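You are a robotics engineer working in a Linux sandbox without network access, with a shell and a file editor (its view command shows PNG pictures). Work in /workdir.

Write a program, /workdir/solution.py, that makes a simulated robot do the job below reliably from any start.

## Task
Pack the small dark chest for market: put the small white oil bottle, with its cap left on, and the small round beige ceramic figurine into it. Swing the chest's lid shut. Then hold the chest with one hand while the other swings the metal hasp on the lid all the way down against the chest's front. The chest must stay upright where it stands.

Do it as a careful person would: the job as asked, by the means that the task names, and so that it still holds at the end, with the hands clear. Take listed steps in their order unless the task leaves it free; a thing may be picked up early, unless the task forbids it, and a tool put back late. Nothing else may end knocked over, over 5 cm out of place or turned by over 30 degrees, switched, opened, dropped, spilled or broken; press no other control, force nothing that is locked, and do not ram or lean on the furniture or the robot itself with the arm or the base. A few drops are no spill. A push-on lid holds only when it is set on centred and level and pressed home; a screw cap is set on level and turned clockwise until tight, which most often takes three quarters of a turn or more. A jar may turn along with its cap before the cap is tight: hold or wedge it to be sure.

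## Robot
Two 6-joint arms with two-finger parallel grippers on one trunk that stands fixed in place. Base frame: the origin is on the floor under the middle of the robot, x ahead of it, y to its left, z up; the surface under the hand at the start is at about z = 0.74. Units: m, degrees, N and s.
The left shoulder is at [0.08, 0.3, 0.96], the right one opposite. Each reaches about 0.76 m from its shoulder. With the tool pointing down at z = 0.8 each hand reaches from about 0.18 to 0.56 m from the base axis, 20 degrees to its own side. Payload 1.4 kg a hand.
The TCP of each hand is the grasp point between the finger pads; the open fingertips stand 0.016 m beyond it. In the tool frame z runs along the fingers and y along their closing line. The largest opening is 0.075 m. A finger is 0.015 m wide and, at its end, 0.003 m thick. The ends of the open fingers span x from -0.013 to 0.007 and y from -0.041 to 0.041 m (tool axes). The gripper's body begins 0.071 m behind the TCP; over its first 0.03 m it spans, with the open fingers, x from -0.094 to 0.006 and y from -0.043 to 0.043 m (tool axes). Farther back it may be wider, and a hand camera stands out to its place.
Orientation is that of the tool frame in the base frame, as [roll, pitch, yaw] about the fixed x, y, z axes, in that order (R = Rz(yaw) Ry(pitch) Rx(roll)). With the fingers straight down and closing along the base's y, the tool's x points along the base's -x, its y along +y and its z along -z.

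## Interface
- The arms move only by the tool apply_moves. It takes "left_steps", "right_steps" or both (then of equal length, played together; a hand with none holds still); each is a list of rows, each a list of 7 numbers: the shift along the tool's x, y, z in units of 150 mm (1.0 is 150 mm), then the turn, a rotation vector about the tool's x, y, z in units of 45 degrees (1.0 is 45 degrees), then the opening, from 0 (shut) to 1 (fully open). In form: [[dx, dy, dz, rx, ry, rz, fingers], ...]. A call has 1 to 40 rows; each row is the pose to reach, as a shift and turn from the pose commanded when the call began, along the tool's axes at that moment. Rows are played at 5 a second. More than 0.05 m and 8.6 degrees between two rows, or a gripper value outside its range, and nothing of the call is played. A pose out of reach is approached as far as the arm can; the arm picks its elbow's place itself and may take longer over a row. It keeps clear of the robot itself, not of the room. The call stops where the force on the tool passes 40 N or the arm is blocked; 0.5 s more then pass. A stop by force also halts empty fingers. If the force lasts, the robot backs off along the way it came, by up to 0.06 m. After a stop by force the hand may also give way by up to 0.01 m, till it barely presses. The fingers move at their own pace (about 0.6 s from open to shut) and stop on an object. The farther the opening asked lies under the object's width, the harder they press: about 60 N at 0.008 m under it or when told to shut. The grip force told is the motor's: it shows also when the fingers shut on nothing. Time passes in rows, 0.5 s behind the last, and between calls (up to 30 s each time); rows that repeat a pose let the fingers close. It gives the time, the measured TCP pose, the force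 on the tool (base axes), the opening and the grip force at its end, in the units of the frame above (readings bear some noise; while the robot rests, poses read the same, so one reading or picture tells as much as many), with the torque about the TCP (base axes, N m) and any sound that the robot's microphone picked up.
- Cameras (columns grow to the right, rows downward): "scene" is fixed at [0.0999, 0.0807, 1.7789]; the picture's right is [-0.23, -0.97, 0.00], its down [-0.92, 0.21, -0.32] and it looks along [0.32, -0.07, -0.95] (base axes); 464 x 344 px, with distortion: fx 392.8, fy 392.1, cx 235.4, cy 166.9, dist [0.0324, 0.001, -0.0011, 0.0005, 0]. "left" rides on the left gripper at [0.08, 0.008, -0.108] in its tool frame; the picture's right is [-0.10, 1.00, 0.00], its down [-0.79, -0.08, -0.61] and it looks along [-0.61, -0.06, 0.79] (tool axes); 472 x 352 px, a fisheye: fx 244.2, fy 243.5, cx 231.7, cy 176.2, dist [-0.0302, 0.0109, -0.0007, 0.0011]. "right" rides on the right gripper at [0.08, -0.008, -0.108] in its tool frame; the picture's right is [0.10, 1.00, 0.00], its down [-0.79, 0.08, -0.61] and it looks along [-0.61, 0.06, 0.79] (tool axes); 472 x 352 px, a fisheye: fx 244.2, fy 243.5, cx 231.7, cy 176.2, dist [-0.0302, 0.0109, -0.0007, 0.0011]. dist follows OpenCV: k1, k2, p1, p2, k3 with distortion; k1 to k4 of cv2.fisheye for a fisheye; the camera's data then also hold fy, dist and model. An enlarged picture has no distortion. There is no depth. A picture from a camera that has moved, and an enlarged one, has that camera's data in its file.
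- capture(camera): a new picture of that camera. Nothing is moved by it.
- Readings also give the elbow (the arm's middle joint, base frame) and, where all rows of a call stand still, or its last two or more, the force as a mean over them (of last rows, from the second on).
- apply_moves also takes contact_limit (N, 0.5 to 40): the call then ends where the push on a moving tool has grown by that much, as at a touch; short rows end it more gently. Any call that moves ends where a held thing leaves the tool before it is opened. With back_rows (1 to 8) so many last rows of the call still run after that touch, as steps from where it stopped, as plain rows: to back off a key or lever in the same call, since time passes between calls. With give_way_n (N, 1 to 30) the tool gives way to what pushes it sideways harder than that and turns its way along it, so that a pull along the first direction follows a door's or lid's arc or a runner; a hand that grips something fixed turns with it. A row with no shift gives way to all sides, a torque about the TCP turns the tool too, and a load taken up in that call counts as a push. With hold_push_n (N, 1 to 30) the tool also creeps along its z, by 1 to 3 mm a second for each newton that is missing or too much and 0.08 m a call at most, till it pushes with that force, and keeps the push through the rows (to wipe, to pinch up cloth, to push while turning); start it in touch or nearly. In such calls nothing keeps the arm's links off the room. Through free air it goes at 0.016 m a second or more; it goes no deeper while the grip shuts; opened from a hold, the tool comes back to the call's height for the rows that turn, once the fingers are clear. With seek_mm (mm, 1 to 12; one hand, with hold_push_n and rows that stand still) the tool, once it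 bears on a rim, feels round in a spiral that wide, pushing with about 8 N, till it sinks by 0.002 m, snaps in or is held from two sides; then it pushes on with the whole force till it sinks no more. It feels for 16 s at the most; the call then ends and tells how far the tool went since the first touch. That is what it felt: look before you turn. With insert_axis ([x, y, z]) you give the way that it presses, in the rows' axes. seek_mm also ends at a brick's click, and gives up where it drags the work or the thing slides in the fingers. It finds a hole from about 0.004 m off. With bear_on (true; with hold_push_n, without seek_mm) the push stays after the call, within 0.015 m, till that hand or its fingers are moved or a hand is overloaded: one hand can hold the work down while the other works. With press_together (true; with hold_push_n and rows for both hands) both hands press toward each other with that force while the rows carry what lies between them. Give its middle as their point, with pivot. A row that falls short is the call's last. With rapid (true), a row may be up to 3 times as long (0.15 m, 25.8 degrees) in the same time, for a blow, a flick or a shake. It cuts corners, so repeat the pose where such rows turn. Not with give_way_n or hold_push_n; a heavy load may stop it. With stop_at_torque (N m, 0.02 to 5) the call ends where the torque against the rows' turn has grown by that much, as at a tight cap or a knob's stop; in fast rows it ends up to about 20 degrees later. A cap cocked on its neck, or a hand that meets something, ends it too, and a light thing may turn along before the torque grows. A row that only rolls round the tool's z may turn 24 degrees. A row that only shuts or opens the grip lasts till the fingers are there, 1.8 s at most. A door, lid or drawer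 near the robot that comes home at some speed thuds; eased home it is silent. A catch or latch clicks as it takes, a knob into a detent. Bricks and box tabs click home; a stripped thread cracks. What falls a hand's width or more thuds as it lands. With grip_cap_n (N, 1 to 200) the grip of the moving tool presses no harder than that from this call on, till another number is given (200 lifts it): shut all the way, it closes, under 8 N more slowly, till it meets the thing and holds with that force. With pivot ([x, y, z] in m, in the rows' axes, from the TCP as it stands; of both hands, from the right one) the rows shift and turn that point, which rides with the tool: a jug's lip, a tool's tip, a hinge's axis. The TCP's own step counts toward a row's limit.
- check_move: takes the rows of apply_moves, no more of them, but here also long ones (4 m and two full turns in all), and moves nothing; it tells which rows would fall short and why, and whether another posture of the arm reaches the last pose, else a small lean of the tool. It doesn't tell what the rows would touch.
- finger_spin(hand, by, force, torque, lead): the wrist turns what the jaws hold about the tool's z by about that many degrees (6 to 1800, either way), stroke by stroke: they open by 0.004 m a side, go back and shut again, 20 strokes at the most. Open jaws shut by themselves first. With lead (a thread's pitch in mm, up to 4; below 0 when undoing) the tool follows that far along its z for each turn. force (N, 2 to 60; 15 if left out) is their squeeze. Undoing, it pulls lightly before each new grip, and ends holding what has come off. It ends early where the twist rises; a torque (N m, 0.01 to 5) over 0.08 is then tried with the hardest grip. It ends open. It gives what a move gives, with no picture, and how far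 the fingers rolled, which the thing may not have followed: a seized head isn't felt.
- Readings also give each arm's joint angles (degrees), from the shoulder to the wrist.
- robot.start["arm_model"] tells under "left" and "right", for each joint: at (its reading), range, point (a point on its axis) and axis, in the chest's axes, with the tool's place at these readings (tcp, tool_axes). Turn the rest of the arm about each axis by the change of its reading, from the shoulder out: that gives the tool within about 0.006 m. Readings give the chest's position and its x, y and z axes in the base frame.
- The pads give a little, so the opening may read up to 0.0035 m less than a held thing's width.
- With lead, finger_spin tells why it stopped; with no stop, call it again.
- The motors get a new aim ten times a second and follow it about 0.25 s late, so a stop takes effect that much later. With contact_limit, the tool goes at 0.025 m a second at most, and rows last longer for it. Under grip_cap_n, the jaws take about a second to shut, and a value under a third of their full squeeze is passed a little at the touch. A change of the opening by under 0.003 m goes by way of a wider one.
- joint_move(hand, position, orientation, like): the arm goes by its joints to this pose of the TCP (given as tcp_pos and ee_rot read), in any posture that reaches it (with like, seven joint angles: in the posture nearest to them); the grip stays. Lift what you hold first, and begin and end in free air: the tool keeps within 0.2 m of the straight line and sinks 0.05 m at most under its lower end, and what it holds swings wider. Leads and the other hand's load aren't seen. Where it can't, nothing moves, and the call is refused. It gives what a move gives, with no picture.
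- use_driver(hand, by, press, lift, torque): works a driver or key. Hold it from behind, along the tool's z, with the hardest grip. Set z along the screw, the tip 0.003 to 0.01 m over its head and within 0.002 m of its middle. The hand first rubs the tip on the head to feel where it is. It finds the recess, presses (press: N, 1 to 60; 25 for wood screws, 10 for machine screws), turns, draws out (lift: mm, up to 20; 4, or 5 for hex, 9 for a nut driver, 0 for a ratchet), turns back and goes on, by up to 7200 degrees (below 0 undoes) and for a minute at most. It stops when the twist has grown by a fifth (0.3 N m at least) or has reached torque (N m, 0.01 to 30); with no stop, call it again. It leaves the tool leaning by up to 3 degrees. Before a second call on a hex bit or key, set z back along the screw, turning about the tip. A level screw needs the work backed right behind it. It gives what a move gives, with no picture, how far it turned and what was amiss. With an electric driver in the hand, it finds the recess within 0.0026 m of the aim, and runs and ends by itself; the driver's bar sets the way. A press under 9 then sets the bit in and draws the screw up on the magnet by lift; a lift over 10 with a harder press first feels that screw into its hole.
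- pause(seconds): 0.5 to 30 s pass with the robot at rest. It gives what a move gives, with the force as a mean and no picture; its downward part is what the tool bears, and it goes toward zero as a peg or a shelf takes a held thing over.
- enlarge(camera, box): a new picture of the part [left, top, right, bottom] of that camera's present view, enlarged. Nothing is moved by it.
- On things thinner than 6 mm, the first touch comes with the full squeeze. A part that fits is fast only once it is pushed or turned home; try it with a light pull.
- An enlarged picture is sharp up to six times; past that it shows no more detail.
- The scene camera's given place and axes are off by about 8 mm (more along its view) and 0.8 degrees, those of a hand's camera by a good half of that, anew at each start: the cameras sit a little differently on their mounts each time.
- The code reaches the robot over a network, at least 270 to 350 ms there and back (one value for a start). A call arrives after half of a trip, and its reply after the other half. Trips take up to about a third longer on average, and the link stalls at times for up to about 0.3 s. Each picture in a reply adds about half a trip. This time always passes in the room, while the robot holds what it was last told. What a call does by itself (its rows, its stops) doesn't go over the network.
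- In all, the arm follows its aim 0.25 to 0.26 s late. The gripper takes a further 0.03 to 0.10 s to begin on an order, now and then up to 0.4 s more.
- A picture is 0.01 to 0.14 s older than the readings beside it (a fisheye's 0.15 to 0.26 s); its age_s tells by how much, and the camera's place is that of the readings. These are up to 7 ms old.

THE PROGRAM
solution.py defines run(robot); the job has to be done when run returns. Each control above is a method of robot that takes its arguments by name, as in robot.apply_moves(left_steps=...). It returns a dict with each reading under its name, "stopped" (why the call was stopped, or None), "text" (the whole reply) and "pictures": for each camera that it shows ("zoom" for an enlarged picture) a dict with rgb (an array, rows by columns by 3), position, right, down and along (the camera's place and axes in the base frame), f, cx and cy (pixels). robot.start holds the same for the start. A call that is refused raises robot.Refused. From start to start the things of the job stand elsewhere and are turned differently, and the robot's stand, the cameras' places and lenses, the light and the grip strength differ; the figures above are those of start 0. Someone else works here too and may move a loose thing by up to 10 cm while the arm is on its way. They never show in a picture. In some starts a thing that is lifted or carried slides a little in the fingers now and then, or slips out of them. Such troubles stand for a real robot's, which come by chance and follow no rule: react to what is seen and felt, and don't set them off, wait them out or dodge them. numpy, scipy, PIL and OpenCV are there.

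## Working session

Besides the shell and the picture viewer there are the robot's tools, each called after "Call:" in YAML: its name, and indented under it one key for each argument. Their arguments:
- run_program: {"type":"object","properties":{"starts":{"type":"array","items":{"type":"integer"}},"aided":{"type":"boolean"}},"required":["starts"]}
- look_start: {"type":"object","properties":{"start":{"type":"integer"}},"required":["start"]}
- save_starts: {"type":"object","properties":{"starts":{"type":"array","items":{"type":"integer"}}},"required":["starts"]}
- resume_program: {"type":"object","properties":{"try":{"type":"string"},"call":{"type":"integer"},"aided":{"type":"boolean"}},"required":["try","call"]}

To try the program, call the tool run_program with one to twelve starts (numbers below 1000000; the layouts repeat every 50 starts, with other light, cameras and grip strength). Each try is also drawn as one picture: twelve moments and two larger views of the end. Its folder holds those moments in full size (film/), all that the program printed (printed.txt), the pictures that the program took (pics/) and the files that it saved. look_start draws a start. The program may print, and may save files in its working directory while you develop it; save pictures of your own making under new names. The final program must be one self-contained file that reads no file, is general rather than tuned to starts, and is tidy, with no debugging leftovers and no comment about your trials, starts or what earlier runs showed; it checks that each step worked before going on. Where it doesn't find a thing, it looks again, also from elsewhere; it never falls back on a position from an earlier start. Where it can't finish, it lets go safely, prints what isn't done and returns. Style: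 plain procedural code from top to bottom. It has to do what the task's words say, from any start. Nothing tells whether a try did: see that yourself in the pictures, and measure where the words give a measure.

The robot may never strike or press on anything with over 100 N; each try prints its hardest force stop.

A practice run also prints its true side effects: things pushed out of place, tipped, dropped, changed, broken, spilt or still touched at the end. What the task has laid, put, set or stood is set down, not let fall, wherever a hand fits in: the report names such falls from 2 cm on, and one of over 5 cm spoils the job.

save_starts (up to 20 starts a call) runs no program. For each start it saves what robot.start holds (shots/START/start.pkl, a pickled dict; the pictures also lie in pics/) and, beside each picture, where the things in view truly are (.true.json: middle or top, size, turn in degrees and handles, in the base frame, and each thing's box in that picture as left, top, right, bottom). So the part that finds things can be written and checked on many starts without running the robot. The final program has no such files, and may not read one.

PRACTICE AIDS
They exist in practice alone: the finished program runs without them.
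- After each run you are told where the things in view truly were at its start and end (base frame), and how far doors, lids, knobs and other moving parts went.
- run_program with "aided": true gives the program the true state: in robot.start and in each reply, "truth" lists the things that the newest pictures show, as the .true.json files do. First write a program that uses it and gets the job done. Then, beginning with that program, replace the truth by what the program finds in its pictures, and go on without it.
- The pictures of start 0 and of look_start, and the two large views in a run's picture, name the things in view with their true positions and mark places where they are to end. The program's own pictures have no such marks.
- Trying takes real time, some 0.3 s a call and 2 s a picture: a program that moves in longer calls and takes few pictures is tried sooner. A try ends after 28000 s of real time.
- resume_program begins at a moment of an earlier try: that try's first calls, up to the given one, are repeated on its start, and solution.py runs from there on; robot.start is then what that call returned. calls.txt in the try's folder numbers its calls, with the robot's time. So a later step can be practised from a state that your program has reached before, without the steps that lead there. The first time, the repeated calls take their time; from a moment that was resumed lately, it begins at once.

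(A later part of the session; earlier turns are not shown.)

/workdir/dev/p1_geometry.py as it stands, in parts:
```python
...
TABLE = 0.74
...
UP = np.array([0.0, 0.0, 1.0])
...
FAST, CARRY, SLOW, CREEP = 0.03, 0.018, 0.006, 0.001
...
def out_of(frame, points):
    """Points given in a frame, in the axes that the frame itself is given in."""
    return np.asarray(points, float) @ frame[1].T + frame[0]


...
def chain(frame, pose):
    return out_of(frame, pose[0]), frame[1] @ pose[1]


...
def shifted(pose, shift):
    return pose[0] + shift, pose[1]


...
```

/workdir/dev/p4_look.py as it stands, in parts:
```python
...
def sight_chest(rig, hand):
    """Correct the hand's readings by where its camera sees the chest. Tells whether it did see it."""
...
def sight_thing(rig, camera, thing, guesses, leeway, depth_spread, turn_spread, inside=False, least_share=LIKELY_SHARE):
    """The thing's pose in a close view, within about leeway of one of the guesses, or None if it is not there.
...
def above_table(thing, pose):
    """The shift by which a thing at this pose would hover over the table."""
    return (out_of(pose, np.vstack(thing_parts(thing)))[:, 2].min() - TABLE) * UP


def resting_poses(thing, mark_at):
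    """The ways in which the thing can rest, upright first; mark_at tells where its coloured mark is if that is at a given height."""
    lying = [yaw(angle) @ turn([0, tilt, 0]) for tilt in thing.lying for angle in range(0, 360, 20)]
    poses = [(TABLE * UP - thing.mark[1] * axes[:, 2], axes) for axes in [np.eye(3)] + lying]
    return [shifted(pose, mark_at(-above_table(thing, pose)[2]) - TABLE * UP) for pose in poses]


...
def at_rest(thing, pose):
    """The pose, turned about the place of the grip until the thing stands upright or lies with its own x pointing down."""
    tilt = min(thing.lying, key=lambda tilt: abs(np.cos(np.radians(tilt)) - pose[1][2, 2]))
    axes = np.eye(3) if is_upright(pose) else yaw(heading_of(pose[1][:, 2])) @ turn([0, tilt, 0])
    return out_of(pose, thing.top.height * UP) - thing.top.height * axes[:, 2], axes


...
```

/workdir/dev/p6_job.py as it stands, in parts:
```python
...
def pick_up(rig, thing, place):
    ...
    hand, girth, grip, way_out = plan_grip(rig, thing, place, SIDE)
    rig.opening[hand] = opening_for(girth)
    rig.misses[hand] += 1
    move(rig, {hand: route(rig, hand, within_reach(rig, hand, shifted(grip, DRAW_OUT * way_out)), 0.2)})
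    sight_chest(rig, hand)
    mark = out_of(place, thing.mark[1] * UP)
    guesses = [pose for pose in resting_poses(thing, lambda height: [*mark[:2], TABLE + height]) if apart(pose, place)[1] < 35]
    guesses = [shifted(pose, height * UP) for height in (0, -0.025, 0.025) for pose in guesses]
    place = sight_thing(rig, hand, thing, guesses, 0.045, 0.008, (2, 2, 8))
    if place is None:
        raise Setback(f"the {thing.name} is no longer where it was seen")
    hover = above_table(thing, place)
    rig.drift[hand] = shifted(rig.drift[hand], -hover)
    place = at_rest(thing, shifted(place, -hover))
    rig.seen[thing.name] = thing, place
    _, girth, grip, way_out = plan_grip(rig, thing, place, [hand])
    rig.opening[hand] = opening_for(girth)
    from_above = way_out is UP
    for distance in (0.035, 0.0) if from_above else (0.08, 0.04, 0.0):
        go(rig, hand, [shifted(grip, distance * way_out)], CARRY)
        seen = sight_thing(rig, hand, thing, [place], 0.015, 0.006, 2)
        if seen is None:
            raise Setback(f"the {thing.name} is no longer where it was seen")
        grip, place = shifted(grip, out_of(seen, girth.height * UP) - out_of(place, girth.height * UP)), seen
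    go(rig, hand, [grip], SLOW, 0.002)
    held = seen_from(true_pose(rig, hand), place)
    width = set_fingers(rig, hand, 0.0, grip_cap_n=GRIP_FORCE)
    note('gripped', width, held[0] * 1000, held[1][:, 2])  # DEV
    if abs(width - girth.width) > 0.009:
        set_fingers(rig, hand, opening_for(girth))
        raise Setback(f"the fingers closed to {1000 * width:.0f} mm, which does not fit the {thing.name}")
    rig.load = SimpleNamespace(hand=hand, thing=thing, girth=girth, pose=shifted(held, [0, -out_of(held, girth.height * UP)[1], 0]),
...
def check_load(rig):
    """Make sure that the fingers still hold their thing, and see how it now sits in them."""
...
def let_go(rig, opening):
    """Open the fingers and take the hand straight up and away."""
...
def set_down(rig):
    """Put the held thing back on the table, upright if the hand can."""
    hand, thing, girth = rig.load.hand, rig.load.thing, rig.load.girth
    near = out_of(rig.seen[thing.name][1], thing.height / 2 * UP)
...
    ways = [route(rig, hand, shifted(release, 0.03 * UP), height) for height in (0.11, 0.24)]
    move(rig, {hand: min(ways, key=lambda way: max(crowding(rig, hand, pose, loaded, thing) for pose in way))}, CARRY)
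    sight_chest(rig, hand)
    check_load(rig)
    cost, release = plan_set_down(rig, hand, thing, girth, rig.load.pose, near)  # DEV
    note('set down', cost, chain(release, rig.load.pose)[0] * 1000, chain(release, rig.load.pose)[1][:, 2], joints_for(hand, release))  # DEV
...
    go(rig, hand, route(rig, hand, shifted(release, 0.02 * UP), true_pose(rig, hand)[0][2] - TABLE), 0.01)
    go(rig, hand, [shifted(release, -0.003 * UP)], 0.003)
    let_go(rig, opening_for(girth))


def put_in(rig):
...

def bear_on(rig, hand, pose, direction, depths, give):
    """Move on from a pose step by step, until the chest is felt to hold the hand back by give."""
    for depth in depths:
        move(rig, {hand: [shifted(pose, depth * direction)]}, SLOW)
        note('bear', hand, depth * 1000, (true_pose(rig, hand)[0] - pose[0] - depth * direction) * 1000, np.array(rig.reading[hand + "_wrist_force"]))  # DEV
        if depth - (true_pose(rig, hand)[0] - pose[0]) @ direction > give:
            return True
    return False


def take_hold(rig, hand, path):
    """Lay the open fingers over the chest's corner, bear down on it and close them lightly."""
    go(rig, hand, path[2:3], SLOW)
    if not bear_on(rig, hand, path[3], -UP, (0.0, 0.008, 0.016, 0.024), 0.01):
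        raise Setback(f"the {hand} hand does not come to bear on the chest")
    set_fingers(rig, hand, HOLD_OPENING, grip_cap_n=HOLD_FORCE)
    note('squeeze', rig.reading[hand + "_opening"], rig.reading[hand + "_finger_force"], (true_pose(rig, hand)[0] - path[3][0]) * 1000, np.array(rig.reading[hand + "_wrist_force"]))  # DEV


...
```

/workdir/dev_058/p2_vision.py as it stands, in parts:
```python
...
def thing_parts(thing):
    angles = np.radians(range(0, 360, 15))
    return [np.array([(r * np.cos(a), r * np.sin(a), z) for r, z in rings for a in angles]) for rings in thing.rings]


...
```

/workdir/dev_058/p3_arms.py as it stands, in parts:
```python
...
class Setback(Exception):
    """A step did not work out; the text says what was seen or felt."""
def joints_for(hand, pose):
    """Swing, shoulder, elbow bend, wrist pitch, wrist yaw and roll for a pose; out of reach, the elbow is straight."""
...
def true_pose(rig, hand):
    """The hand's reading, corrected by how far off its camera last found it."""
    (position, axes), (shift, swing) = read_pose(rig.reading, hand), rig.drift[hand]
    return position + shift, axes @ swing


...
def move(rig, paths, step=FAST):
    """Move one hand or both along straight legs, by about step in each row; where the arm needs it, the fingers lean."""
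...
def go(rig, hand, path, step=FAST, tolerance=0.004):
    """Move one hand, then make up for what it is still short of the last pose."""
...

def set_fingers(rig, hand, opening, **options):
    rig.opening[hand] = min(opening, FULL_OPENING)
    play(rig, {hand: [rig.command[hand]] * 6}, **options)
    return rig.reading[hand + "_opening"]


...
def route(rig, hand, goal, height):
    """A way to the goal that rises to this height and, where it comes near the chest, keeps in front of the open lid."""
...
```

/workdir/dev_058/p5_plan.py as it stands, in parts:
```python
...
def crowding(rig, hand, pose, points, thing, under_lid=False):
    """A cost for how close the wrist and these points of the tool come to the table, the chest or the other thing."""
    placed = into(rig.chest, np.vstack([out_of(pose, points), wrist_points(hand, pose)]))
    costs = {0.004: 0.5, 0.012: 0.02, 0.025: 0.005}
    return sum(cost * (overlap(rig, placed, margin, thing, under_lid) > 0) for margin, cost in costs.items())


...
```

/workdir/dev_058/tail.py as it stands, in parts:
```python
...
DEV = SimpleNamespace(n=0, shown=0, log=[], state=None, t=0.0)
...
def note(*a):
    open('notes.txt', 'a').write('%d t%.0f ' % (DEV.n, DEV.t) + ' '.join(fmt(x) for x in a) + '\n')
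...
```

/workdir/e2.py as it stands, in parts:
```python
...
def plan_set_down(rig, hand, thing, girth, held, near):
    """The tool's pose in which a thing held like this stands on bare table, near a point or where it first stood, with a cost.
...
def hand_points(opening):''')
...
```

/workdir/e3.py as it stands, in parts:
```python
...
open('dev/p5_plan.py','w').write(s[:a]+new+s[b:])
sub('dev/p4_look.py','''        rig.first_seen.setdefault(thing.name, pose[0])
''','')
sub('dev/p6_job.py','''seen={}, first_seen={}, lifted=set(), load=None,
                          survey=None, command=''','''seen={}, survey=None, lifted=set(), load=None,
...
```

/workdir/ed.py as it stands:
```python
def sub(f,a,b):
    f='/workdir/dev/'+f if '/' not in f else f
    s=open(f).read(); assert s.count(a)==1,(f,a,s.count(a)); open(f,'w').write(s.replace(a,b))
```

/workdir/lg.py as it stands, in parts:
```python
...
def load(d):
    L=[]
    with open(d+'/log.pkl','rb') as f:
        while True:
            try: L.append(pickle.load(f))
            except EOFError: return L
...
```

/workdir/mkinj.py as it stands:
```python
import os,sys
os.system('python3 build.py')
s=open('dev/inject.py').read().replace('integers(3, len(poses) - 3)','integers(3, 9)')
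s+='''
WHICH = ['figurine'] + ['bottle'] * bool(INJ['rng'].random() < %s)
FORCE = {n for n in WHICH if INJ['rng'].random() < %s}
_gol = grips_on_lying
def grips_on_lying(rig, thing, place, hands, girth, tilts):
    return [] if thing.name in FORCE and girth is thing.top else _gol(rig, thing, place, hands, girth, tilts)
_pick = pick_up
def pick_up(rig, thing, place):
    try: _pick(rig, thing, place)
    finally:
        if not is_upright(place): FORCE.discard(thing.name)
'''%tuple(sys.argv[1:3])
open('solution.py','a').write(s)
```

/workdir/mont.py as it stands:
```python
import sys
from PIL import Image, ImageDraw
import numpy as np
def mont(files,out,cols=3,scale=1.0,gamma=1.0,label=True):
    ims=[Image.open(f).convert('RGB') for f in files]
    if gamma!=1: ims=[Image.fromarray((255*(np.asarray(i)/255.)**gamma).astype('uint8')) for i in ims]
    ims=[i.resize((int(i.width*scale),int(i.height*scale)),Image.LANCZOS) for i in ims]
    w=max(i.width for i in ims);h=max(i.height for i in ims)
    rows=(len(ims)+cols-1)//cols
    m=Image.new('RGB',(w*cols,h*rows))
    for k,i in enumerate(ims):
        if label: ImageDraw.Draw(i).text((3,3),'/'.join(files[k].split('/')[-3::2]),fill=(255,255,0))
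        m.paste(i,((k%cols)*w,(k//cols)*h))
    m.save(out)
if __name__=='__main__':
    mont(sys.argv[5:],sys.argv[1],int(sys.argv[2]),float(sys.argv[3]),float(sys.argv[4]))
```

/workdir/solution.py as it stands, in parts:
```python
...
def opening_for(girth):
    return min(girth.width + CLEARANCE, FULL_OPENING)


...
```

```bash
cd /workdir && awk '$1>=34 && $1<=56' runs/063_start95/notes.txt | sed 's/  */ /g' | cut -c1-150; python3 lg.py runs/063_start95 42 55; python3 mont.py /tmp/a.png 4 0.7 1 runs/063_start95/v03[6-9].jpg runs/063_start95/v04*.jpg
```

```text
34 t56 plan grip bottle right namespace(height=0.025, width=0.03) 0.162 [14.8 39.4 89.8 49.5 -9.9 82.2] -67.5 10
36 t70 sight chest right [0.000 -0.000 0.000] [0.000 0.000 -0.000] 0 0
37 t70 sight bottle right ([422.8 -165.2 736.8] [0.325 -0.945 0.022]) 0.489 52.3 
37 t70 plan grip bottle right namespace(height=0.025, width=0.03) 0.162 [15.1 39.8 88.5 51.0 -10.0 86.1] -71 10
38 t75 go right [-1.211 -0.383 -1.580] 0.458 0
39 t75 sight bottle right ([415.9 -153.2 772.9] [0.350 -0.937 -0.010]) 0.683 66.9 
40 t78 go right [-0.033 0.231 -0.205] 0.349 0
41 t78 sight bottle right ([414.9 -152.0 772.7] [0.350 -0.937 0.000]) 0.698 65.7 
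43 t81 go right [1.668 0.833 0.511] 0.257 1
44 t84 TRUTH bottle [8.0 -266.0 15.0] tilt 91
44 t84 gripped 0.0282 [21.5 -2.6 1.6] [-0.985 0.029 0.172]
45 t86 TRUTH bottle [4.0 -267.0 41.0] tilt 91
46 t86 sight bottle right ([415.7 -154.9 798.4] [0.312 -0.950 -0.007]) 0.891 49.9 
46 t86 held [-2.4 2.0 1.3] [-0.983 -0.013 0.181] 0.0282
47 t90 TRUTH bottle [74.0 -310.0 28.0] tilt 90
48 t90 TRUTH bottle [74.0 -310.0 27.0] tilt 90
48 t90 sight chest right [0.000 -0.000 0.000] [0.000 -0.000 -0.000] 0 0
49 t90 sight bottle right ([494.0 -197.3 784.6] [0.121 -0.993 0.002]) 0.904 52.4 
49 t90 held [0.391 0.400 -0.350] [-0.983 -0.014 0.184] 0.0282
49 t90 set down 0.161 [494.8 -197.3 755.0] [0.121 -0.993 0.000] [9.3 50.2 68.8 61.2 -10.6 91.5]
50 t94 TRUTH bottle [74.0 -310.0 17.0] tilt 90
50 t94 go right [-1.105 0.065 -0.583] 0.1 0
51 t96 TRUTH bottle [74.0 -310.0 15.0] tilt 90
52 t98 TRUTH bottle [74.0 -310.0 14.0] tilt 90
54 t102 TRUTH bottle [75.0 -310.0 14.0] tilt 90
54 t102 go right [-0.5 1.6 18.3] 0.434 2
54 t102 !!!!! packing the bottle the right hand does not get to where it is sent
55 t103 TRUTH bottle [75.0 -310.0 15.0] tilt 90
56 t107 TRUTH bottle [74.0 -310.0 223.0] tilt 91
42 right 2 t 79.4 [ -10.7 -234.1   35.8]  -74/ 10 F [0.5, -0.9, 0.9] o 0.0561 [ 17.  40.  90.  51. -10.  88.]
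43 right 2 t 80.6 [  -4.8 -231.9   38. ]  -70/ 10 F [-2.2, -2.0, 1.1] o 0.0561 [ 17.  40.  89.  51. -10.  88.]
44 right 6 t 83.8 [  -4.  -231.6   38.1]  -69/ 10 F [-2.3, -1.4, 0.9] o 0.0282 [ 17.  40.  89.  51. -10.  88.]
45 right 6 t 85.9 [  -8.5 -233.5   64.7]  -74/ 10 F [-0.9, 0.7, -3.4] o 0.0282 [ 17.  36.  88.  56. -10.  88.]
47 right 14 t 90.4 [  66.1 -276.5   50.8]  -83/ 11 F [-1.5, 0.5, 1.0] o 0.0282 [  9.  49.  68.  63. -11.  92.]
50 right 4 t 93.7 [  65.8 -276.5   40.6]  -82/ 11 F [0.5, 0.4, 0.6] o 0.0282 [  9.  50.  69.  61. -11.  92.]
51 right 9 t 96.3 [  65.6 -276.7   36.8]  -82/ 10 F [-5.1, 0.0, 10.2] o 0.0282 [  9.  50.  69.  61. -10.  92.]
52 right 5 t 98.2 [  65.8 -275.9   36.4]  -81/ 10 F [-6.3, -1.2, 13.0] o 0.0282 [  9.  50.  69.  60. -10.  91.]
53 right 5 t 100.0 [  66.5 -276.7   36.4]  -81/ 10 F [-7.1, -1.4, 12.1] o 0.0282 [  9.  50.  69.  60. -10.  91.]
54 right 5 t 101.8 [  66.4 -275.    36.5]  -80/ 11 F [-8.1, -1.3, 13.6] o 0.0282 [  9.  50.  69.  60. -11.  91.]
```

View /tmp/a.png

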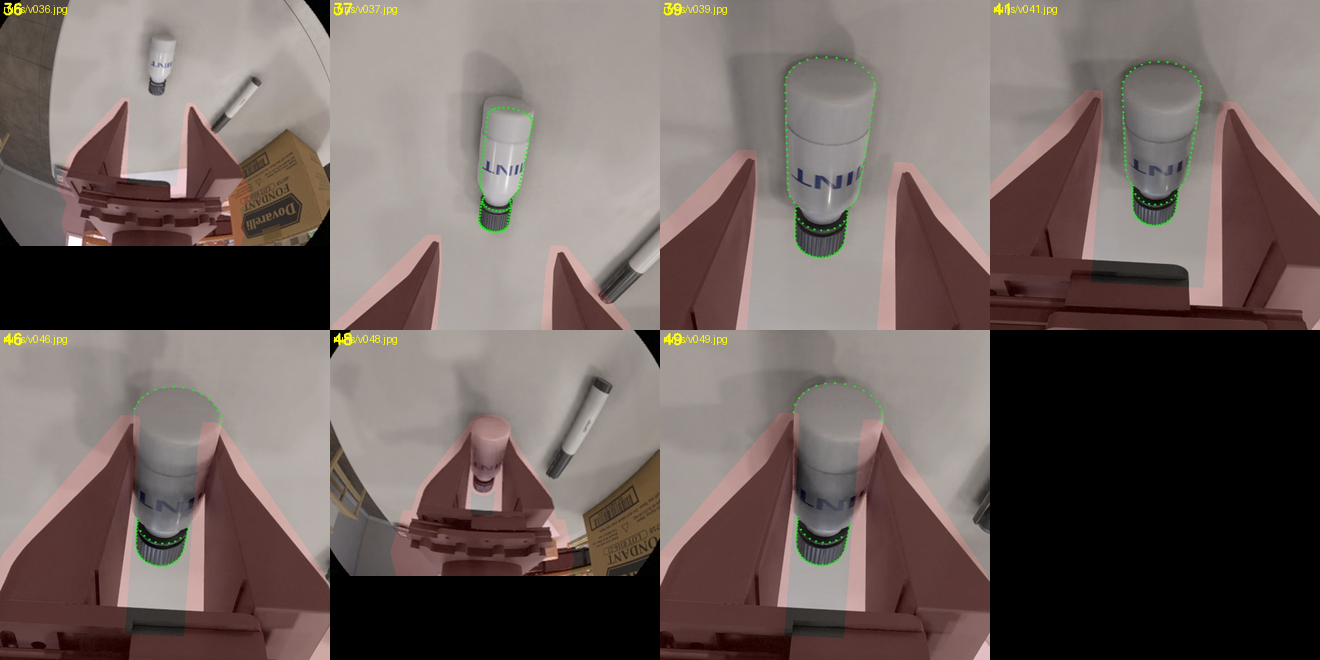

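```bash
cd /workdir && python3 - <<'E'
from ed import sub
f='dev/p6_job.py'
sub(f,'''    place = sight_thing(rig, hand, thing, guesses, 0.045, 0.008, (2, 2, 8))
    if place is None:
        raise Setback(f"the {thing.name} is no longer where it was seen")
    hover = above_table(thing, place)
    rig.drift[hand] = shifted(rig.drift[hand], -hover)
    place = at_rest(thing, shifted(place, -hover))
''','''    place = at_rest(thing, sight_on_table(rig, hand, thing, guesses, 0.045, 0.008, (2, 2, 8)))
''')
sub(f,'''        seen = sight_thing(rig, hand, thing, [place], 0.015, 0.006, 2)
        if seen is None:
            raise Setback(f"the {thing.name} is no longer where it was seen")
''','''        seen = sight_on_table(rig, hand, thing, [place], 0.015, 0.006, 2)
''')
sub(f,'''    go(rig, hand, route(rig, hand, shifted(release, 0.02 * UP), true_pose(rig, hand)[0][2] - TABLE), 0.01)
    go(rig, hand, [shifted(release, -0.003 * UP)], 0.003)
''','''    go(rig, hand, route(rig, hand, shifted(release, 0.02 * UP), true_pose(rig, hand)[0][2] - TABLE), 0.01)
    move(rig, {hand: [release]}, 0.003)
    if not bear_on(rig, hand, release, -UP, np.arange(0.003, 0.04, 0.003), 0.004):
        raise Setback(f"the {thing.name} is not felt to meet the table")
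''')
sub(f,'''    """Put the held thing back on the table, upright if the hand can."""''','''    """Lower the held thing onto the table until it bears, upright if the hand can, and let go."""''')
s=open(f).read()
a=s.index('def bear_on'); b=s.index('def take_hold')
fn=s[a:b].replace('until the chest is felt to hold the hand back by give','until something is felt to hold the hand back by give')
open(f,'w').write(s[:a]+s[b:])
sub('dev/p3_arms.py','def set_fingers(',fn+'def set_fingers(')
sub('dev/p4_look.py','def resting_poses(','''def sight_on_table(rig, hand, thing, guesses, *spreads):
    """The thing's pose as a hand's camera sees it. It rests on the table, so how far it seems not to is put down to the readings."""
    pose = sight_thing(rig, hand, thing, guesses, *spreads)
    if pose is None:
        raise Setback(f"the {thing.name} is no longer where it was seen")
    hover = above_table(thing, pose)
    rig.drift[hand] = shifted(rig.drift[hand], -hover)
    return shifted(pose, -hover)


def resting_poses(''')
E
sed -n '/^def set_down/,/^def put_in/p' dev/p6_job.py | grep -v DEV; python3 mkinj.py 0.6 0.4
```

```text
def set_down(rig):
    """Lower the held thing onto the table until it bears, upright if the hand can, and let go."""
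    hand, thing, girth = rig.load.hand, rig.load.thing, rig.load.girth
    near = out_of(rig.seen[thing.name][1], thing.height / 2 * UP)
    _, release = plan_set_down(rig, hand, thing, girth, rig.load.pose, near)
    loaded = np.vstack([hand_points(girth.width), out_of(rig.load.pose, np.vstack(thing_parts(thing)))])
    ways = [route(rig, hand, shifted(release, 0.03 * UP), height) for height in (0.11, 0.24)]
    move(rig, {hand: min(ways, key=lambda way: max(crowding(rig, hand, pose, loaded, thing) for pose in way))}, CARRY)
    sight_chest(rig, hand)
    check_load(rig)
    _, release = plan_set_down(rig, hand, thing, girth, rig.load.pose, near)
    go(rig, hand, route(rig, hand, shifted(release, 0.02 * UP), true_pose(rig, hand)[0][2] - TABLE), 0.01)
    move(rig, {hand: [release]}, 0.003)
    if not bear_on(rig, hand, release, -UP, np.arange(0.003, 0.04, 0.003), 0.004):
        raise Setback(f"the {thing.name} is not felt to meet the table")
    let_go(rig, opening_for(girth))


def put_in(rig):
1553 lines
```

```bash
cd /workdir && python3 - <<'E'
f='dev/p6_job.py'
s=open(f).read()
a=s.index('def set_down'); b=s.index('def put_in')
open(f,'w').write(s[:a]+'''def set_down(rig):
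    """Lower the held thing onto the table until it bears, upright if the hand can, and let go."""
    hand, thing, girth = rig.load.hand, rig.load.thing, rig.load.girth
    _, release = plan_set_down(rig, hand, thing, girth, rig.load.pose, out_of(rig.seen[thing.name][1], thing.height / 2 * UP))
    note('set down', _, chain(release, rig.load.pose)[0] * 1000, chain(release, rig.load.pose)[1][:, 2], joints_for(hand, release))  # DEV
    loaded = np.vstack([hand_points(girth.width), out_of(rig.load.pose, np.vstack(thing_parts(thing)))])
    ways = [route(rig, hand, shifted(release, 0.035 * UP), height) for height in (0.11, 0.24)]
    move(rig, {hand: min(ways, key=lambda way: max(crowding(rig, hand, pose, loaded, thing) for pose in way))}, CARRY)
    sight_chest(rig, hand)
    check_load(rig)
    go(rig, hand, [shifted(release, 0.02 * UP)], 0.01)
    move(rig, {hand: [release]}, 0.003)
    if not bear_on(rig, hand, release, -UP, np.arange(0.003, 0.04, 0.003), 0.004):
        raise Setback(f"the {thing.name} is not felt to meet the table")
    let_go(rig, opening_for(girth))


'''+s[b:])
E
python3 mkinj.py 0.6 0.4; sed -i 's/gripped|set down/bear|set down/' nt.sh; cat > nt.sh <<'E'
for r in "$@"; do echo "== $r"; sed -n '/===== packing the bot/,/===== shut/p' $r/notes.txt | awk '/TRUTH/{t=$0} /bear/{b=$0} /plan grip/{if(c++%2==0){print t; print $1,$5,$6,$7,$9,$(NF-1),$NF}} /set down/{print $1,$3,$5,$6,$7,$9,$10,$11} /letgo/{if(b)print b; b=""} /STOP|SOUND|!!!/{c=0; if($0!~/injected/)print} END{print t}' | sed 's/  */ /g; s/namespace(height=//; s/ t[0-9]* / /' | grep . | cut -c1-130; done
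E
```

```text
1550 lines
```

Call:
run_program:
  starts: [95,505,452,517,411,91]
  aided: true

```text
start 95: the program ran to its end; ended at 418 s after 205 calls; force stops 0; side effects: none; picture: runs/064_start95/film.png
truly, at the start (base frame, m): cream hen figurine middle [0.432, 0.197, 0.777], turned 127.0 degrees; small dark chest middle [0.416, 0.075, 0.807], turned -90.0 degrees; small oil bottle middle [0.382, -0.095, 0.781], turned -90.0 degrees; chest lid middle [0.5, 0.075, 0.922], turned to 100.0 degrees (shut 0.0, open 100.0); chest hasp middle [0.522, 0.075, 1.0], turned to 120.0 degrees (shut 0.0, open 120.0); wire bow middle [0.598, 0.3, 0.75], turned -90.0 degrees; lid middle [0.382, -0.095, 0.818], turned -90.0 degrees; marker pen middle [0.58, -0.195, 0.749], turned -82.0 degrees; top wax paper sheet middle [0.664, -0.593, 0.741]; middle wax paper sheet middle [0.663, -0.595, 0.741]; bottom wax paper sheet middle [0.662, -0.597, 0.74]; second fondant slice middle [0.4, 0.735, 0.784], turned -90.0 degrees; front end fondant slice middle [0.36, 0.735, 0.784], turned -90.0 degrees; third fondant slice middle [0.44, 0.735, 0.784], turned -90.0 degrees
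truly, at the end (base frame, m): small dark chest middle [0.416, 0.076, 0.807], turned -90.0 degrees; chest lid middle [0.422, 0.076, 0.896], turned to -0.0 degrees (shut 0.0, open 100.0); chest hasp middle [0.366, 0.076, 0.854], turned to -0.0 degrees (shut 0.0, open 120.0); kitchen scale middle [0.39, -0.735, 0.749], turned -90.0 degrees; green plastic board middle [0.44, 0.735, 0.746], turned -90.0 degrees
truly, parts that move: chest lid turns from 0 (shut) to 100 (open) degrees: 100 at the start, -0 to 100 on the way, -0 at the end; chest hasp turns from 0 (shut) to 120 (open) degrees: 120 at the start, -0 to 120 on the way, -0 at the end; taped carton front flap turns from 0 (shut) to 150 (open) degrees: -0 at the start, -0 to -0 on the way, -0 at the end; taped carton right flap turns from 0 (shut) to 150 (open) degrees: -0 at the start, -0 to -0 on the way, -0 at the end
packing the bottle: injected slip
packing the figurine: injected slip
packing the figurine: no hand can get at the figurine
Done.

start 505: the program ran to its end; ended at 282 s after 185 calls; force stops 0; side effects: none; picture: runs/064_start505/film.png
truly, at the start (base frame, m): cream hen figurine middle [0.52, 0.105, 0.777], turned 90.0 degrees; small dark chest middle [0.489, -0.015, 0.807], turned -97.0 degrees; small oil bottle middle [0.453, -0.17, 0.781], turned -90.0 degrees; chest lid middle [0.573, -0.026, 0.922], turned to 100.0 degrees (shut 0.0, open 100.0); chest hasp middle [0.594, -0.029, 1.0], turned to 120.0 degrees (shut 0.0, open 120.0); lid middle [0.453, -0.17, 0.818], turned -90.0 degrees; wire bow middle [0.598, 0.3, 0.75], turned -90.0 degrees; marker pen middle [0.651, -0.27, 0.749], turned -82.0 degrees; top wax paper sheet middle [0.664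, -0.593, 0.741]; middle wax paper sheet middle [0.663, -0.595, 0.741]; bottom wax paper sheet middle [0.662, -0.597, 0.74]; second fondant slice middle [0.4, 0.735, 0.784], turned -90.0 degrees; front end fondant slice middle [0.36, 0.735, 0.784], turned -90.0 degrees; third fondant slice middle [0.44, 0.735, 0.784], turned -90.0 degrees
truly, at the end (base frame, m): cream hen figurine middle [0.601, 0.076, 0.762], turned 68.0 degrees; small dark chest middle [0.489, -0.015, 0.807], turned -97.0 degrees; small oil bottle middle [0.51, -0.051, 0.788], turned -150.0 degrees; chest lid middle [0.573, -0.026, 0.922], turned to 100.0 degrees (shut 0.0, open 100.0); chest hasp middle [0.594, -0.029, 1.0], turned to 120.0 degrees (shut 0.0, open 120.0); kitchen scale middle [0.39, -0.735, 0.749], turned -90.0 degrees; kitchen scale tare button middle [0.314, -0.79, 0.759], slid to -0.0 (shut 0.0, open 0.002); green plastic board middle [0.44, 0.735, 0.746], turned -90.0 degrees
truly, parts that move: chest lid turns from 0 (shut) to 100 (open) degrees: 100 at the start, 100 to 100 on the way, 100 at the end; chest hasp turns from 0 (shut) to 120 (open) degrees: 120 at the start, 120 to 120 on the way, 120 at the end; opened carton front flap turns from 0 (shut) to 150 (open) degrees: -0 at the start, -0 to -0 on the way, -0 at the end; opened carton left flap turns from 0 (shut) to 150 (open) degrees: -0 at the start, -0 to -0 on the way, -0 at the end; kitchen scale tare button slides from 0 (shut) to 2 (open) mm: -0 at the start, -0 to -0 on the way, -0 at the end; taped carton front flap turns from 0 (shut) to 150 (open) degrees: -0 at the start, -0 to -0 on the way, -0 at the end
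packing the bottle: injected slip
packing the bottle: no hand can get at the bottle
packing the figurine: injected slip
packing the figurine: no hand can get at the figurine
packing the figurine: no hand can get at the figurine
packing the figurine: no hand can get at the figurine
packing the figurine: no hand can get at the figurine
packing the figurine: no hand can get at the figurine
packing the figurine: no hand can get at the figurine
packing the figurine: no hand can get at the figurine
packing the figurine: no hand can get at the figurine
packing the figurine: no hand can get at the figurine
Not done: packing the figurine, shutting the lid, swinging the hasp down

start 452: the program ran to its end; ended at 322 s after 155 calls; force stops 0; side effects: none; picture: runs/064_start452/film.png
truly, at the start (base frame, m): cream hen figurine middle [0.466, 0.138, 0.777], turned 156.0 degrees; small dark chest middle [0.405, -0.05, 0.807], turned -90.0 degrees; small oil bottle middle [0.371, -0.22, 0.781], turned -90.0 degrees; chest lid middle [0.489, -0.05, 0.922], turned to 100.0 degrees (shut 0.0, open 100.0); chest hasp middle [0.511, -0.05, 1.0], turned to 120.0 degrees (shut 0.0, open 120.0); lid middle [0.371, -0.22, 0.818], turned -90.0 degrees; marker pen middle [0.569, -0.32, 0.749], turned -82.0 degrees; wire bow middle [0.648, 0.25, 0.75], turned -90.0 degrees; front end fondant slice middle [0.41, 0.685, 0.784], turned -90.0 degrees; second fondant slice middle [0.45, 0.685, 0.784], turned -90.0 degrees; third fondant slice middle [0.49, 0.685, 0.784], turned -90.0 degrees; rear end fondant slice middle [0.53, 0.685, 0.784], turned -90.0 degrees; green plastic board middle [0.49, 0.685, 0.746], turned -90.0 degrees
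truly, at the end (base frame, m): small dark chest middle [0.405, -0.05, 0.807], turned -91.0 degrees; chest lid middle [0.41, -0.051, 0.896], turned to -0.0 degrees (shut 0.0, open 100.0); chest hasp middle [0.355, -0.05, 0.854], turned to -0.0 degrees (shut 0.0, open 120.0); kitchen scale middle [0.44, -0.785, 0.749], turned -90.0 degrees
truly, parts that move: chest lid turns from 0 (shut) to 100 (open) degrees: 100 at the start, -0 to 100 on the way, -0 at the end; chest hasp turns from 0 (shut) to 120 (open) degrees: 120 at the start, -0 to 120 on the way, -0 at the end; kitchen scale tare button slides from 0 (shut) to 2 (open) mm: -0 at the start, -0 to -0 on the way, -0 at the end; opened carton front flap turns from 0 (shut) to 150 (open) degrees: -0 at the start, -0 to -0 on the way, -0 at the end; opened carton left flap turns from 0 (shut) to 150 (open) degrees: -0 at the start, -0 to -0 on the way, -0 at the end
packing the figurine: injected slip
Done.

start 517: the program ran to its end; ended at 649 s after 330 calls; force stops 0; side effects: vial/cap was dropped, not set down; picture: runs/064_start517/film.png
truly, at the start (base frame, m): cream hen figurine middle [0.513, 0.224, 0.777], turned 96.0 degrees; small dark chest middle [0.51, 0.026, 0.807], turned -98.0 degrees; small oil bottle middle [0.529, -0.12, 0.781], turned -90.0 degrees; chest lid middle [0.594, 0.014, 0.922], turned to 100.0 degrees (shut 0.0, open 100.0); chest hasp middle [0.615, 0.011, 1.0], turned to 120.0 degrees (shut 0.0, open 120.0); lid middle [0.529, -0.12, 0.818], turned -90.0 degrees; wire bow middle [0.648, 0.35, 0.75], turned -90.0 degrees; marker pen middle [0.727, -0.22, 0.749], turned -82.0 degrees; kitchen scale middle [0.44, -0.685, 0.749], turned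 -90.0 degrees; top wax paper sheet middle [0.714, -0.543, 0.741]; middle wax paper sheet middle [0.713, -0.545, 0.741]; bottom wax paper sheet middle [0.712, -0.547, 0.74]
truly, at the end (base frame, m): small dark chest middle [0.508, 0.026, 0.807], turned -98.0 degrees; chest lid middle [0.514, 0.025, 0.896], turned to -0.0 degrees (shut 0.0, open 100.0); chest hasp middle [0.459, 0.033, 0.854], turned to -0.0 degrees (shut 0.0, open 120.0); kitchen scale middle [0.44, -0.685, 0.749], turned -90.0 degrees
truly, parts that move: chest lid turns from 0 (shut) to 100 (open) degrees: 100 at the start, -0 to 100 on the way, -0 at the end; chest hasp turns from 0 (shut) to 120 (open) degrees: 120 at the start, -0 to 120 on the way, -0 at the end; opened carton front flap turns from 0 (shut) to 150 (open) degrees: -0 at the start, -0 to -0 on the way, -0 at the end; opened carton left flap turns from 0 (shut) to 150 (open) degrees: -0 at the start, -0 to -0 on the way, -0 at the end; kitchen scale tare button slides from 0 (shut) to 2 (open) mm: -0 at the start, -0 to -0 on the way, -0 at the end; opened carton right flap turns from 0 (shut) to 150 (open) degrees: -0 at the start, -0 to -0 on the way, -0 at the end
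packing the bottle: injected slip
packing the bottle: no hand can get at the bottle
packing the figurine: injected slip
packing the figurine: a move ended early: stopped in row 6 (left hand): the held thing left the tool; the commanded pose is now the measured one
packing the figurine: a move ended early: stopped in row 11 (left hand): the held thing left the tool; the commanded pose is now the measured one
packing the figurine: the figurine is no longer where it was seen
Done.

start 411: the program ran to its end; ended at 343 s after 168 calls; force stops 0; side effects: none; picture: runs/064_start411/film.png
truly, at the start (base frame, m): cream hen figurine middle [0.489, 0.253, 0.777], turned -82.0 degrees; small dark chest middle [0.432, 0.05, 0.807], turned -90.0 degrees; small oil bottle middle [0.398, -0.12, 0.781], turned -90.0 degrees; chest lid middle [0.516, 0.05, 0.922], turned to 100.0 degrees (shut 0.0, open 100.0); chest hasp middle [0.538, 0.05, 1.0], turned to 120.0 degrees (shut 0.0, open 120.0); lid middle [0.398, -0.12, 0.818], turned -90.0 degrees; wire bow middle [0.648, 0.35, 0.75], turned -90.0 degrees; marker pen middle [0.596, -0.22, 0.749], turned -82.0 degrees; kitchen scale middle [0.44, -0.685, 0.749], turned -90.0 degrees; top wax paper sheet middle [0.714, -0.543, 0.741]; middle wax paper sheet middle [0.713, -0.545, 0.741]; bottom wax paper sheet middle [0.712, -0.547, 0.74]
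truly, at the end (base frame, m): small dark chest middle [0.432, 0.05, 0.807], turned -90.0 degrees; chest lid middle [0.438, 0.05, 0.896], turned to -0.0 degrees (shut 0.0, open 100.0); chest hasp middle [0.382, 0.05, 0.854], turned to -0.0 degrees (shut 0.0, open 120.0); kitchen scale middle [0.44, -0.685, 0.749], turned -90.0 degrees; second fondant slice middle [0.45, 0.785, 0.784], turned -90.0 degrees; third fondant slice middle [0.49, 0.785, 0.784], turned -90.0 degrees; green plastic board middle [0.49, 0.785, 0.746], turned -90.0 degrees
truly, parts that move: chest lid turns from 0 (shut) to 100 (open) degrees: 100 at the start, -0 to 100 on the way, -0 at the end; chest hasp turns from 0 (shut) to 120 (open) degrees: 120 at the start, -0 to 120 on the way, -0 at the end; kitchen scale tare button slides from 0 (shut) to 2 (open) mm: -0 at the start, -0 to -0 on the way, -0 at the end; taped carton front flap turns from 0 (shut) to 150 (open) degrees: -0 at the start, -0 to -0 on the way, -0 at the end; opened carton left flap turns from 0 (shut) to 150 (open) degrees: -0 at the start, -0 to -0 on the way, -0 at the end
packing the figurine: the figurine is no longer where it was seen
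packing the figurine: injected slip
Done.

start 91: the program ran to its end; ended at 296 s after 137 calls; force stops 0; side effects: figure broken; picture: runs/064_start91/film.png
truly, at the start (base frame, m): cream hen figurine middle [0.428, 0.227, 0.777], turned 67.0 degrees; small dark chest middle [0.39, 0.071, 0.807], turned -90.0 degrees; small oil bottle middle [0.432, -0.053, 0.781], turned -90.0 degrees; chest lid middle [0.474, 0.071, 0.922], turned to 100.0 degrees (shut 0.0, open 100.0); chest hasp middle [0.496, 0.071, 1.0], turned to 120.0 degrees (shut 0.0, open 120.0); wire bow middle [0.648, 0.3, 0.75], turned -90.0 degrees; lid middle [0.432, -0.053, 0.818], turned -90.0 degrees; marker pen middle [0.63, -0.153, 0.749], turned -82.0 degrees; front end fondant slice middle [0.41, 0.735, 0.784], turned -90.0 degrees; second fondant slice middle [0.45, 0.735, 0.784], turned -90.0 degrees
truly, at the end (base frame, m): small dark chest middle [0.389, 0.07, 0.807], turned -90.0 degrees; chest lid middle [0.395, 0.07, 0.896], turned to -0.0 degrees (shut 0.0, open 100.0); chest hasp middle [0.339, 0.069, 0.854], turned to -0.0 degrees (shut 0.0, open 120.0); kitchen scale middle [0.44, -0.735, 0.749], turned -90.0 degrees
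truly, parts that move: chest lid turns from 0 (shut) to 100 (open) degrees: 100 at the start, -0 to 100 on the way, -0 at the end; chest hasp turns from 0 (shut) to 120 (open) degrees: 120 at the start, -0 to 120 on the way, -0 at the end; taped carton front flap turns from 0 (shut) to 150 (open) degrees: -0 at the start, -0 to -0 on the way, -0 at the end
packing the figurine: injected slip
Done.
```

```bash
cd /workdir && bash nt.sh runs/064*
```

```text
== runs/064_start411
11 bottle left 0.078, 0.00905 -50.3 25
40 TRUTH bottle [0.0 -35.0 48.0] tilt 0
49 figurine left 0.058, 0.0168 -5.21 40
54 !!!!! packing the figurine the figurine is no longer where it was seen
53 TRUTH fig [31.0 149.0 37.0] tilt 0
61 figurine left 0.058, 0.0176 2.15 40
76 TRUTH fig [19.0 153.0 37.0] tilt 0
83 figurine left 0.058, 0.0169 -12.5 40
118 TRUTH fig [5.0 12.0 44.0] tilt 0
== runs/064_start452
11 bottle right 0.078, 0.0155 13.8 25
44 TRUTH bottle [-6.0 -39.0 48.0] tilt 0
52 figurine left 0.058, 0.0159 -21.6 30
64 TRUTH fig [44.0 191.0 37.0] tilt 0
71 figurine left 0.058, 0.0159 -21.6 30
106 TRUTH fig [2.0 17.0 44.0] tilt 0
== runs/064_start505
11 bottle right 0.078, 0.0151 19.1 45
31 !!!!! packing the bottle no hand can get at the bottle
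24 TRUTH bottle [-89.8 -170.5 15.0] tilt 90
37 bottle right 0.078, 0.0133 0.357 20
49 set 0.0135 [375.8 -171.7 [0.000 0.000 1.000]
57 bear right 6 [0.9 0.1 4.5] [1.5 -1.1 2.5]
58 TRUTH bottle [-90.1 -168.5 41.0] tilt 0
65 bottle left 0.078, 0.0145 -56 40
102 TRUTH bottle [19.2 -33.2 48.0] tilt 0
111 figurine left 0.058, 0.0206 -83.1 40
126 SOUND heard: thud
133 !!!!! packing the figurine no hand can get at the figurine
139 !!!!! packing the figurine no hand can get at the figurine
145 !!!!! packing the figurine no hand can get at the figurine
151 !!!!! packing the figurine no hand can get at the figurine
157 !!!!! packing the figurine no hand can get at the figurine
163 !!!!! packing the figurine no hand can get at the figurine
169 !!!!! packing the figurine no hand can get at the figurine
175 !!!!! packing the figurine no hand can get at the figurine
181 !!!!! packing the figurine no hand can get at the figurine
126 TRUTH fig [94.1 104.0 22.0] tilt 103
== runs/064_start517
13 bottle right 0.078, 0.0229 20.9 45
27 SOUND heard: thud
34 !!!!! packing the bottle no hand can get at the bottle
27 TRUTH bottle [-77.3 -146.4 15.0] tilt 90
40 bottle right 0.078, 0.00704 -14.3 40
51 set 0.00621 [424.3 -108.4 [0.004 0.001 1.000]
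57 bear right 3 [1.4 0.7 5.6] [-4.2 -0.2 4.7]
58 TRUTH bottle [-78.5 -145.5 41.0] tilt 0
65 bottle left 0.078, 0.0156 -33 45
94 TRUTH chest [514.9 25.2 740.0] yaw -8.0 tilt 0 bottle [12.0 -34.8 48.0] tilt 0 fig [-29.6 196.6 37.0] tilt 0
103 figurine left 0.058, 0.0163 -8.99 30
118 TRUTH fig [-33.7 197.1 37.0] tilt 0
125 figurine left 0.058, 0.0162 -8.97 30
135 STOP stopped in row 6 (left hand): the held thing left the tool; the commanded pose is now the measured one
135 !!!!! packing the figurine a move ended early: stopped in row 6 (left hand): the held thing left the tool; the commanded pose 
135 TRUTH fig [-39.9 198.2 37.0] tilt 0
142 figurine left 0.058, 0.0162 -8.82 30
155 STOP stopped in row 11 (left hand): the held thing left the tool; the commanded pose is now the measured one
155 !!!!! packing the figurine a move ended early: stopped in row 11 (left hand): the held thing left the tool; the commanded pose
155 TRUTH fig [-24.2 266.1 22.0] tilt 103
162 figurine left 0.017, 0.162 65 13
176 set 0.161 [496.1 396.5 [0.103 -0.973 -0.208]
185 bear left 9 [-1.4 -0.2 6.1] [-7.8 -2.6 7.8]
186 TRUTH fig [-72.0 318.9 20.0] tilt 112
193 figurine left 0.058, 0.0341 101 42
210 set 0.0156 [500.6 239.5 [-0.016 0.012 1.000]
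217 bear left 3 [0.9 3.5 5.7] [-4.3 1.3 6.7]
218 TRUTH fig [-60.1 205.5 37.0] tilt 0
225 figurine left 0.058, 0.0168 -7.8 30
230 !!!!! packing the figurine the figurine is no longer where it was seen
229 TRUTH fig [-129.7 161.4 37.0] tilt 0
237 figurine left 0.058, 0.0163 -14.6 30
278 TRUTH fig [10.9 16.5 44.0] tilt 0
== runs/064_start91
11 bottle right 0.078, 0.0166 63.2 45
47 TRUTH bottle [22.6 -33.5 48.0] tilt 0
55 figurine left 0.058, 0.016 -11 30
67 SOUND heard: crash
67 TRUTH fig [9911.0 -13895.0 -60738.0] tilt 87
== runs/064_start95
11 bottle left 0.078, 0.00786 -51.3 25
23 TRUTH bottle [-38.0 -169.0 41.0] tilt 0
30 bottle left 0.078, 0.00769 -51 25
59 TRUTH chest [421.0 75.0 740.0] yaw 0.0 tilt 0 bottle [-1.0 -30.0 48.0] tilt 0 fig [11.0 122.0 37.0] tilt 0
68 figurine left 0.058, 0.0204 -77.1 40
91 !!!!! packing the figurine no hand can get at the figurine
84 TRUTH fig [-73.0 173.0 22.0] tilt 103
97 figurine left 0.058, 0.0296 -39 32
109 set 0.0134 [420.4 240.0 [-0.010 -0.001 1.000]
117 bear left 6 [2.0 -0.3 6.0] [-4.0 -2.9 6.2]
118 TRUTH fig [-5.0 173.0 37.0] tilt 0
125 figurine left 0.058, 0.0223 -10.1 30
157 TRUTH fig [10.0 16.0 44.0] tilt 0
```

```bash
cd /workdir && awk '$1>=64 && $1<=92' runs/064_start91/notes.txt | grep -v "lids\|chest" | sed 's/  */ /g' | cut -c1-130; python3 lg.py runs/064_start91 67 67; grep -h "SOUND heard" runs/*/notes.txt | cut -d' ' -f3- | sort | uniq -c; n=$(grep inside runs/064_start91/notes.txt | tail -1 | cut -d' ' -f1); python3 mont.py /tmp/a.png 3 0.8 1 runs/064_start91/v0$n.jpg $(ls runs/064_start91/pics/*scene.png | tail -1) $(ls runs/064_start505/pics/*scene.png | tail -1)
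```

```text
64 t112 TRUTH fig [30.2 158.7 38.0] tilt 0
64 t112 gripped 0.0251 [26.4 0.1 54.4] [-0.530 -0.000 -0.848]
65 t114 TRUTH fig [25.2 160.6 61.0] tilt 1
66 t114 sight figurine left ([426.2 231.5 765.2] [0.057 -0.006 0.998]) 0.866 64.1 
66 t114 held [0.411 0.017 -0.213] [-0.530 0.004 -0.848] 0.0251
66 t114 INJECT figurine 3 25
67 t118 SOUND heard: crash
67 t118 TRUTH fig [9911.0 -13895.0 -60738.0] tilt 87
67 t118 !!!!! packing the figurine injected slip
73 t124 sight figurine scene ([427.7 25.8 747.2] [-0.006 0.016 1.000]) 0.256 11 inside
74 t124 sight figurine scene ([459.4 93.3 781.5] [-0.129 -0.911 -0.391]) 0.22 19.8 inside
78 t134 sight figurine left ([437.2 20.5 746.2] [-0.009 0.052 0.999]) 0.256 15.1 inside
79 t134 sight figurine left ([367.7 53.3 780.3] [0.880 -0.361 -0.308]) 0.247 24.2 inside
84 t151 sight figurine right ([408.6 81.0 746.8] [-0.049 0.005 0.999]) 0.219 12.9 inside
85 t151 sight figurine right ([387.7 78.8 778.7] [0.910 -0.333 -0.246]) 0.266 26 inside
90 t166 sight figurine left ([419.7 28.5 747.5] [-0.012 -0.011 1.000]) 0.249 8.48 inside
91 t166 sight figurine left ([389.6 38.1 772.6] [0.955 -0.290 -0.057]) 0.774 20.1 inside
92 t173 ===== shutting the lid
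67 left 8 t 117.6 [ 22.3 162.8 175.9]  -11/ 29 F [-0.5, 0.1, -2.5] o 0.0371 [-10.   3. 104.  40.  -3.  -2.]
      1 SOUND heard: crash
      3 SOUND heard: crash, thud
     55 SOUND heard: thud
      1 SOUND heard: thud, thud
      1 SOUND heard: thud, thud, thud
```

View /tmp/a.png

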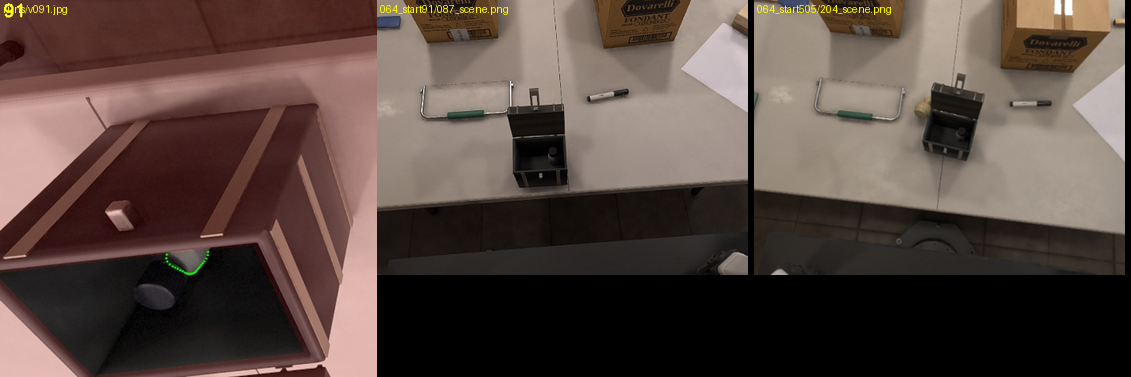

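```bash
cd /workdir && grep -A1 "SOUND heard: crash" runs/*/notes.txt | sed 's/  */ /g' | cut -c1-120; echo; grep -H "inside" runs/0[3-6]*/notes.txt | awk '$(NF-2)>0.55 && $(NF-1)<34' | sed 's/  */ /g' | cut -c6-150 | tail -12
```

```text
runs/041_start57/notes.txt:91 t225 SOUND heard: crash, thud
runs/041_start57/notes.txt-91 t225 TRUTH fig [9702.0 -14000.0 -60777.0] tilt 179
--
runs/041_start58/notes.txt:78 t185 SOUND heard: crash, thud
runs/041_start58/notes.txt-78 t185 TRUTH fig [11264.5 -12779.7 -60722.0] tilt 62
--
runs/041_start81/notes.txt:50 t114 SOUND heard: crash, thud
runs/041_start81/notes.txt-50 t114 TRUTH fig [9538.0 -13990.0 -60726.0] tilt 68
--
runs/064_start91/notes.txt:67 t118 SOUND heard: crash
runs/064_start91/notes.txt-67 t118 TRUTH fig [9911.0 -13895.0 -60738.0] tilt 87

057_start510/notes.txt:92 t187 sight figurine scene ([517.0 67.3 746.9] [0.028 0.022 0.999]) 0.571 18.9 inside
057_start512/notes.txt:90 t182 sight figurine scene ([540.6 -80.9 747.4] [0.024 0.005 1.000]) 0.798 33.5 inside
057_start517/notes.txt:97 t196 sight figurine scene ([521.8 40.7 746.8] [0.047 -0.009 0.999]) 0.647 22 inside
057_start527/notes.txt:93 t195 sight figurine scene ([453.9 27.4 747.8] [0.024 0.019 1.000]) 0.829 33.2 inside
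057_start528/notes.txt:95 t208 sight figurine scene ([432.9 62.2 747.3] [-0.006 0.013 1.000]) 0.761 26.7 inside
057_start536/notes.txt:89 t198 sight figurine scene ([372.5 155.9 747.0] [0.007 0.002 1.000]) 0.959 24.9 inside
057_start538/notes.txt:93 t218 sight figurine scene ([496.6 107.0 747.6] [0.023 -0.022 1.000]) 0.626 28.2 inside
059_start45/notes.txt:84 t145 sight figurine scene ([435.4 92.8 746.9] [0.003 0.002 1.000]) 0.667 22 inside
064_start411/notes.txt:123 t222 sight figurine scene ([451.3 66.6 747.3] [0.003 0.027 1.000]) 0.769 31.5 inside
064_start452/notes.txt:111 t198 sight figurine scene ([421.1 -35.7 747.7] [0.011 -0.003 1.000]) 0.819 28.7 inside
064_start517/notes.txt:283 t523 sight figurine scene ([537.9 41.8 747.2] [0.027 -0.015 1.000]) 0.683 28.7 inside
064_start91/notes.txt:91 t166 sight figurine left ([389.6 38.1 772.6] [0.955 -0.290 -0.057]) 0.774 20.1 inside
```

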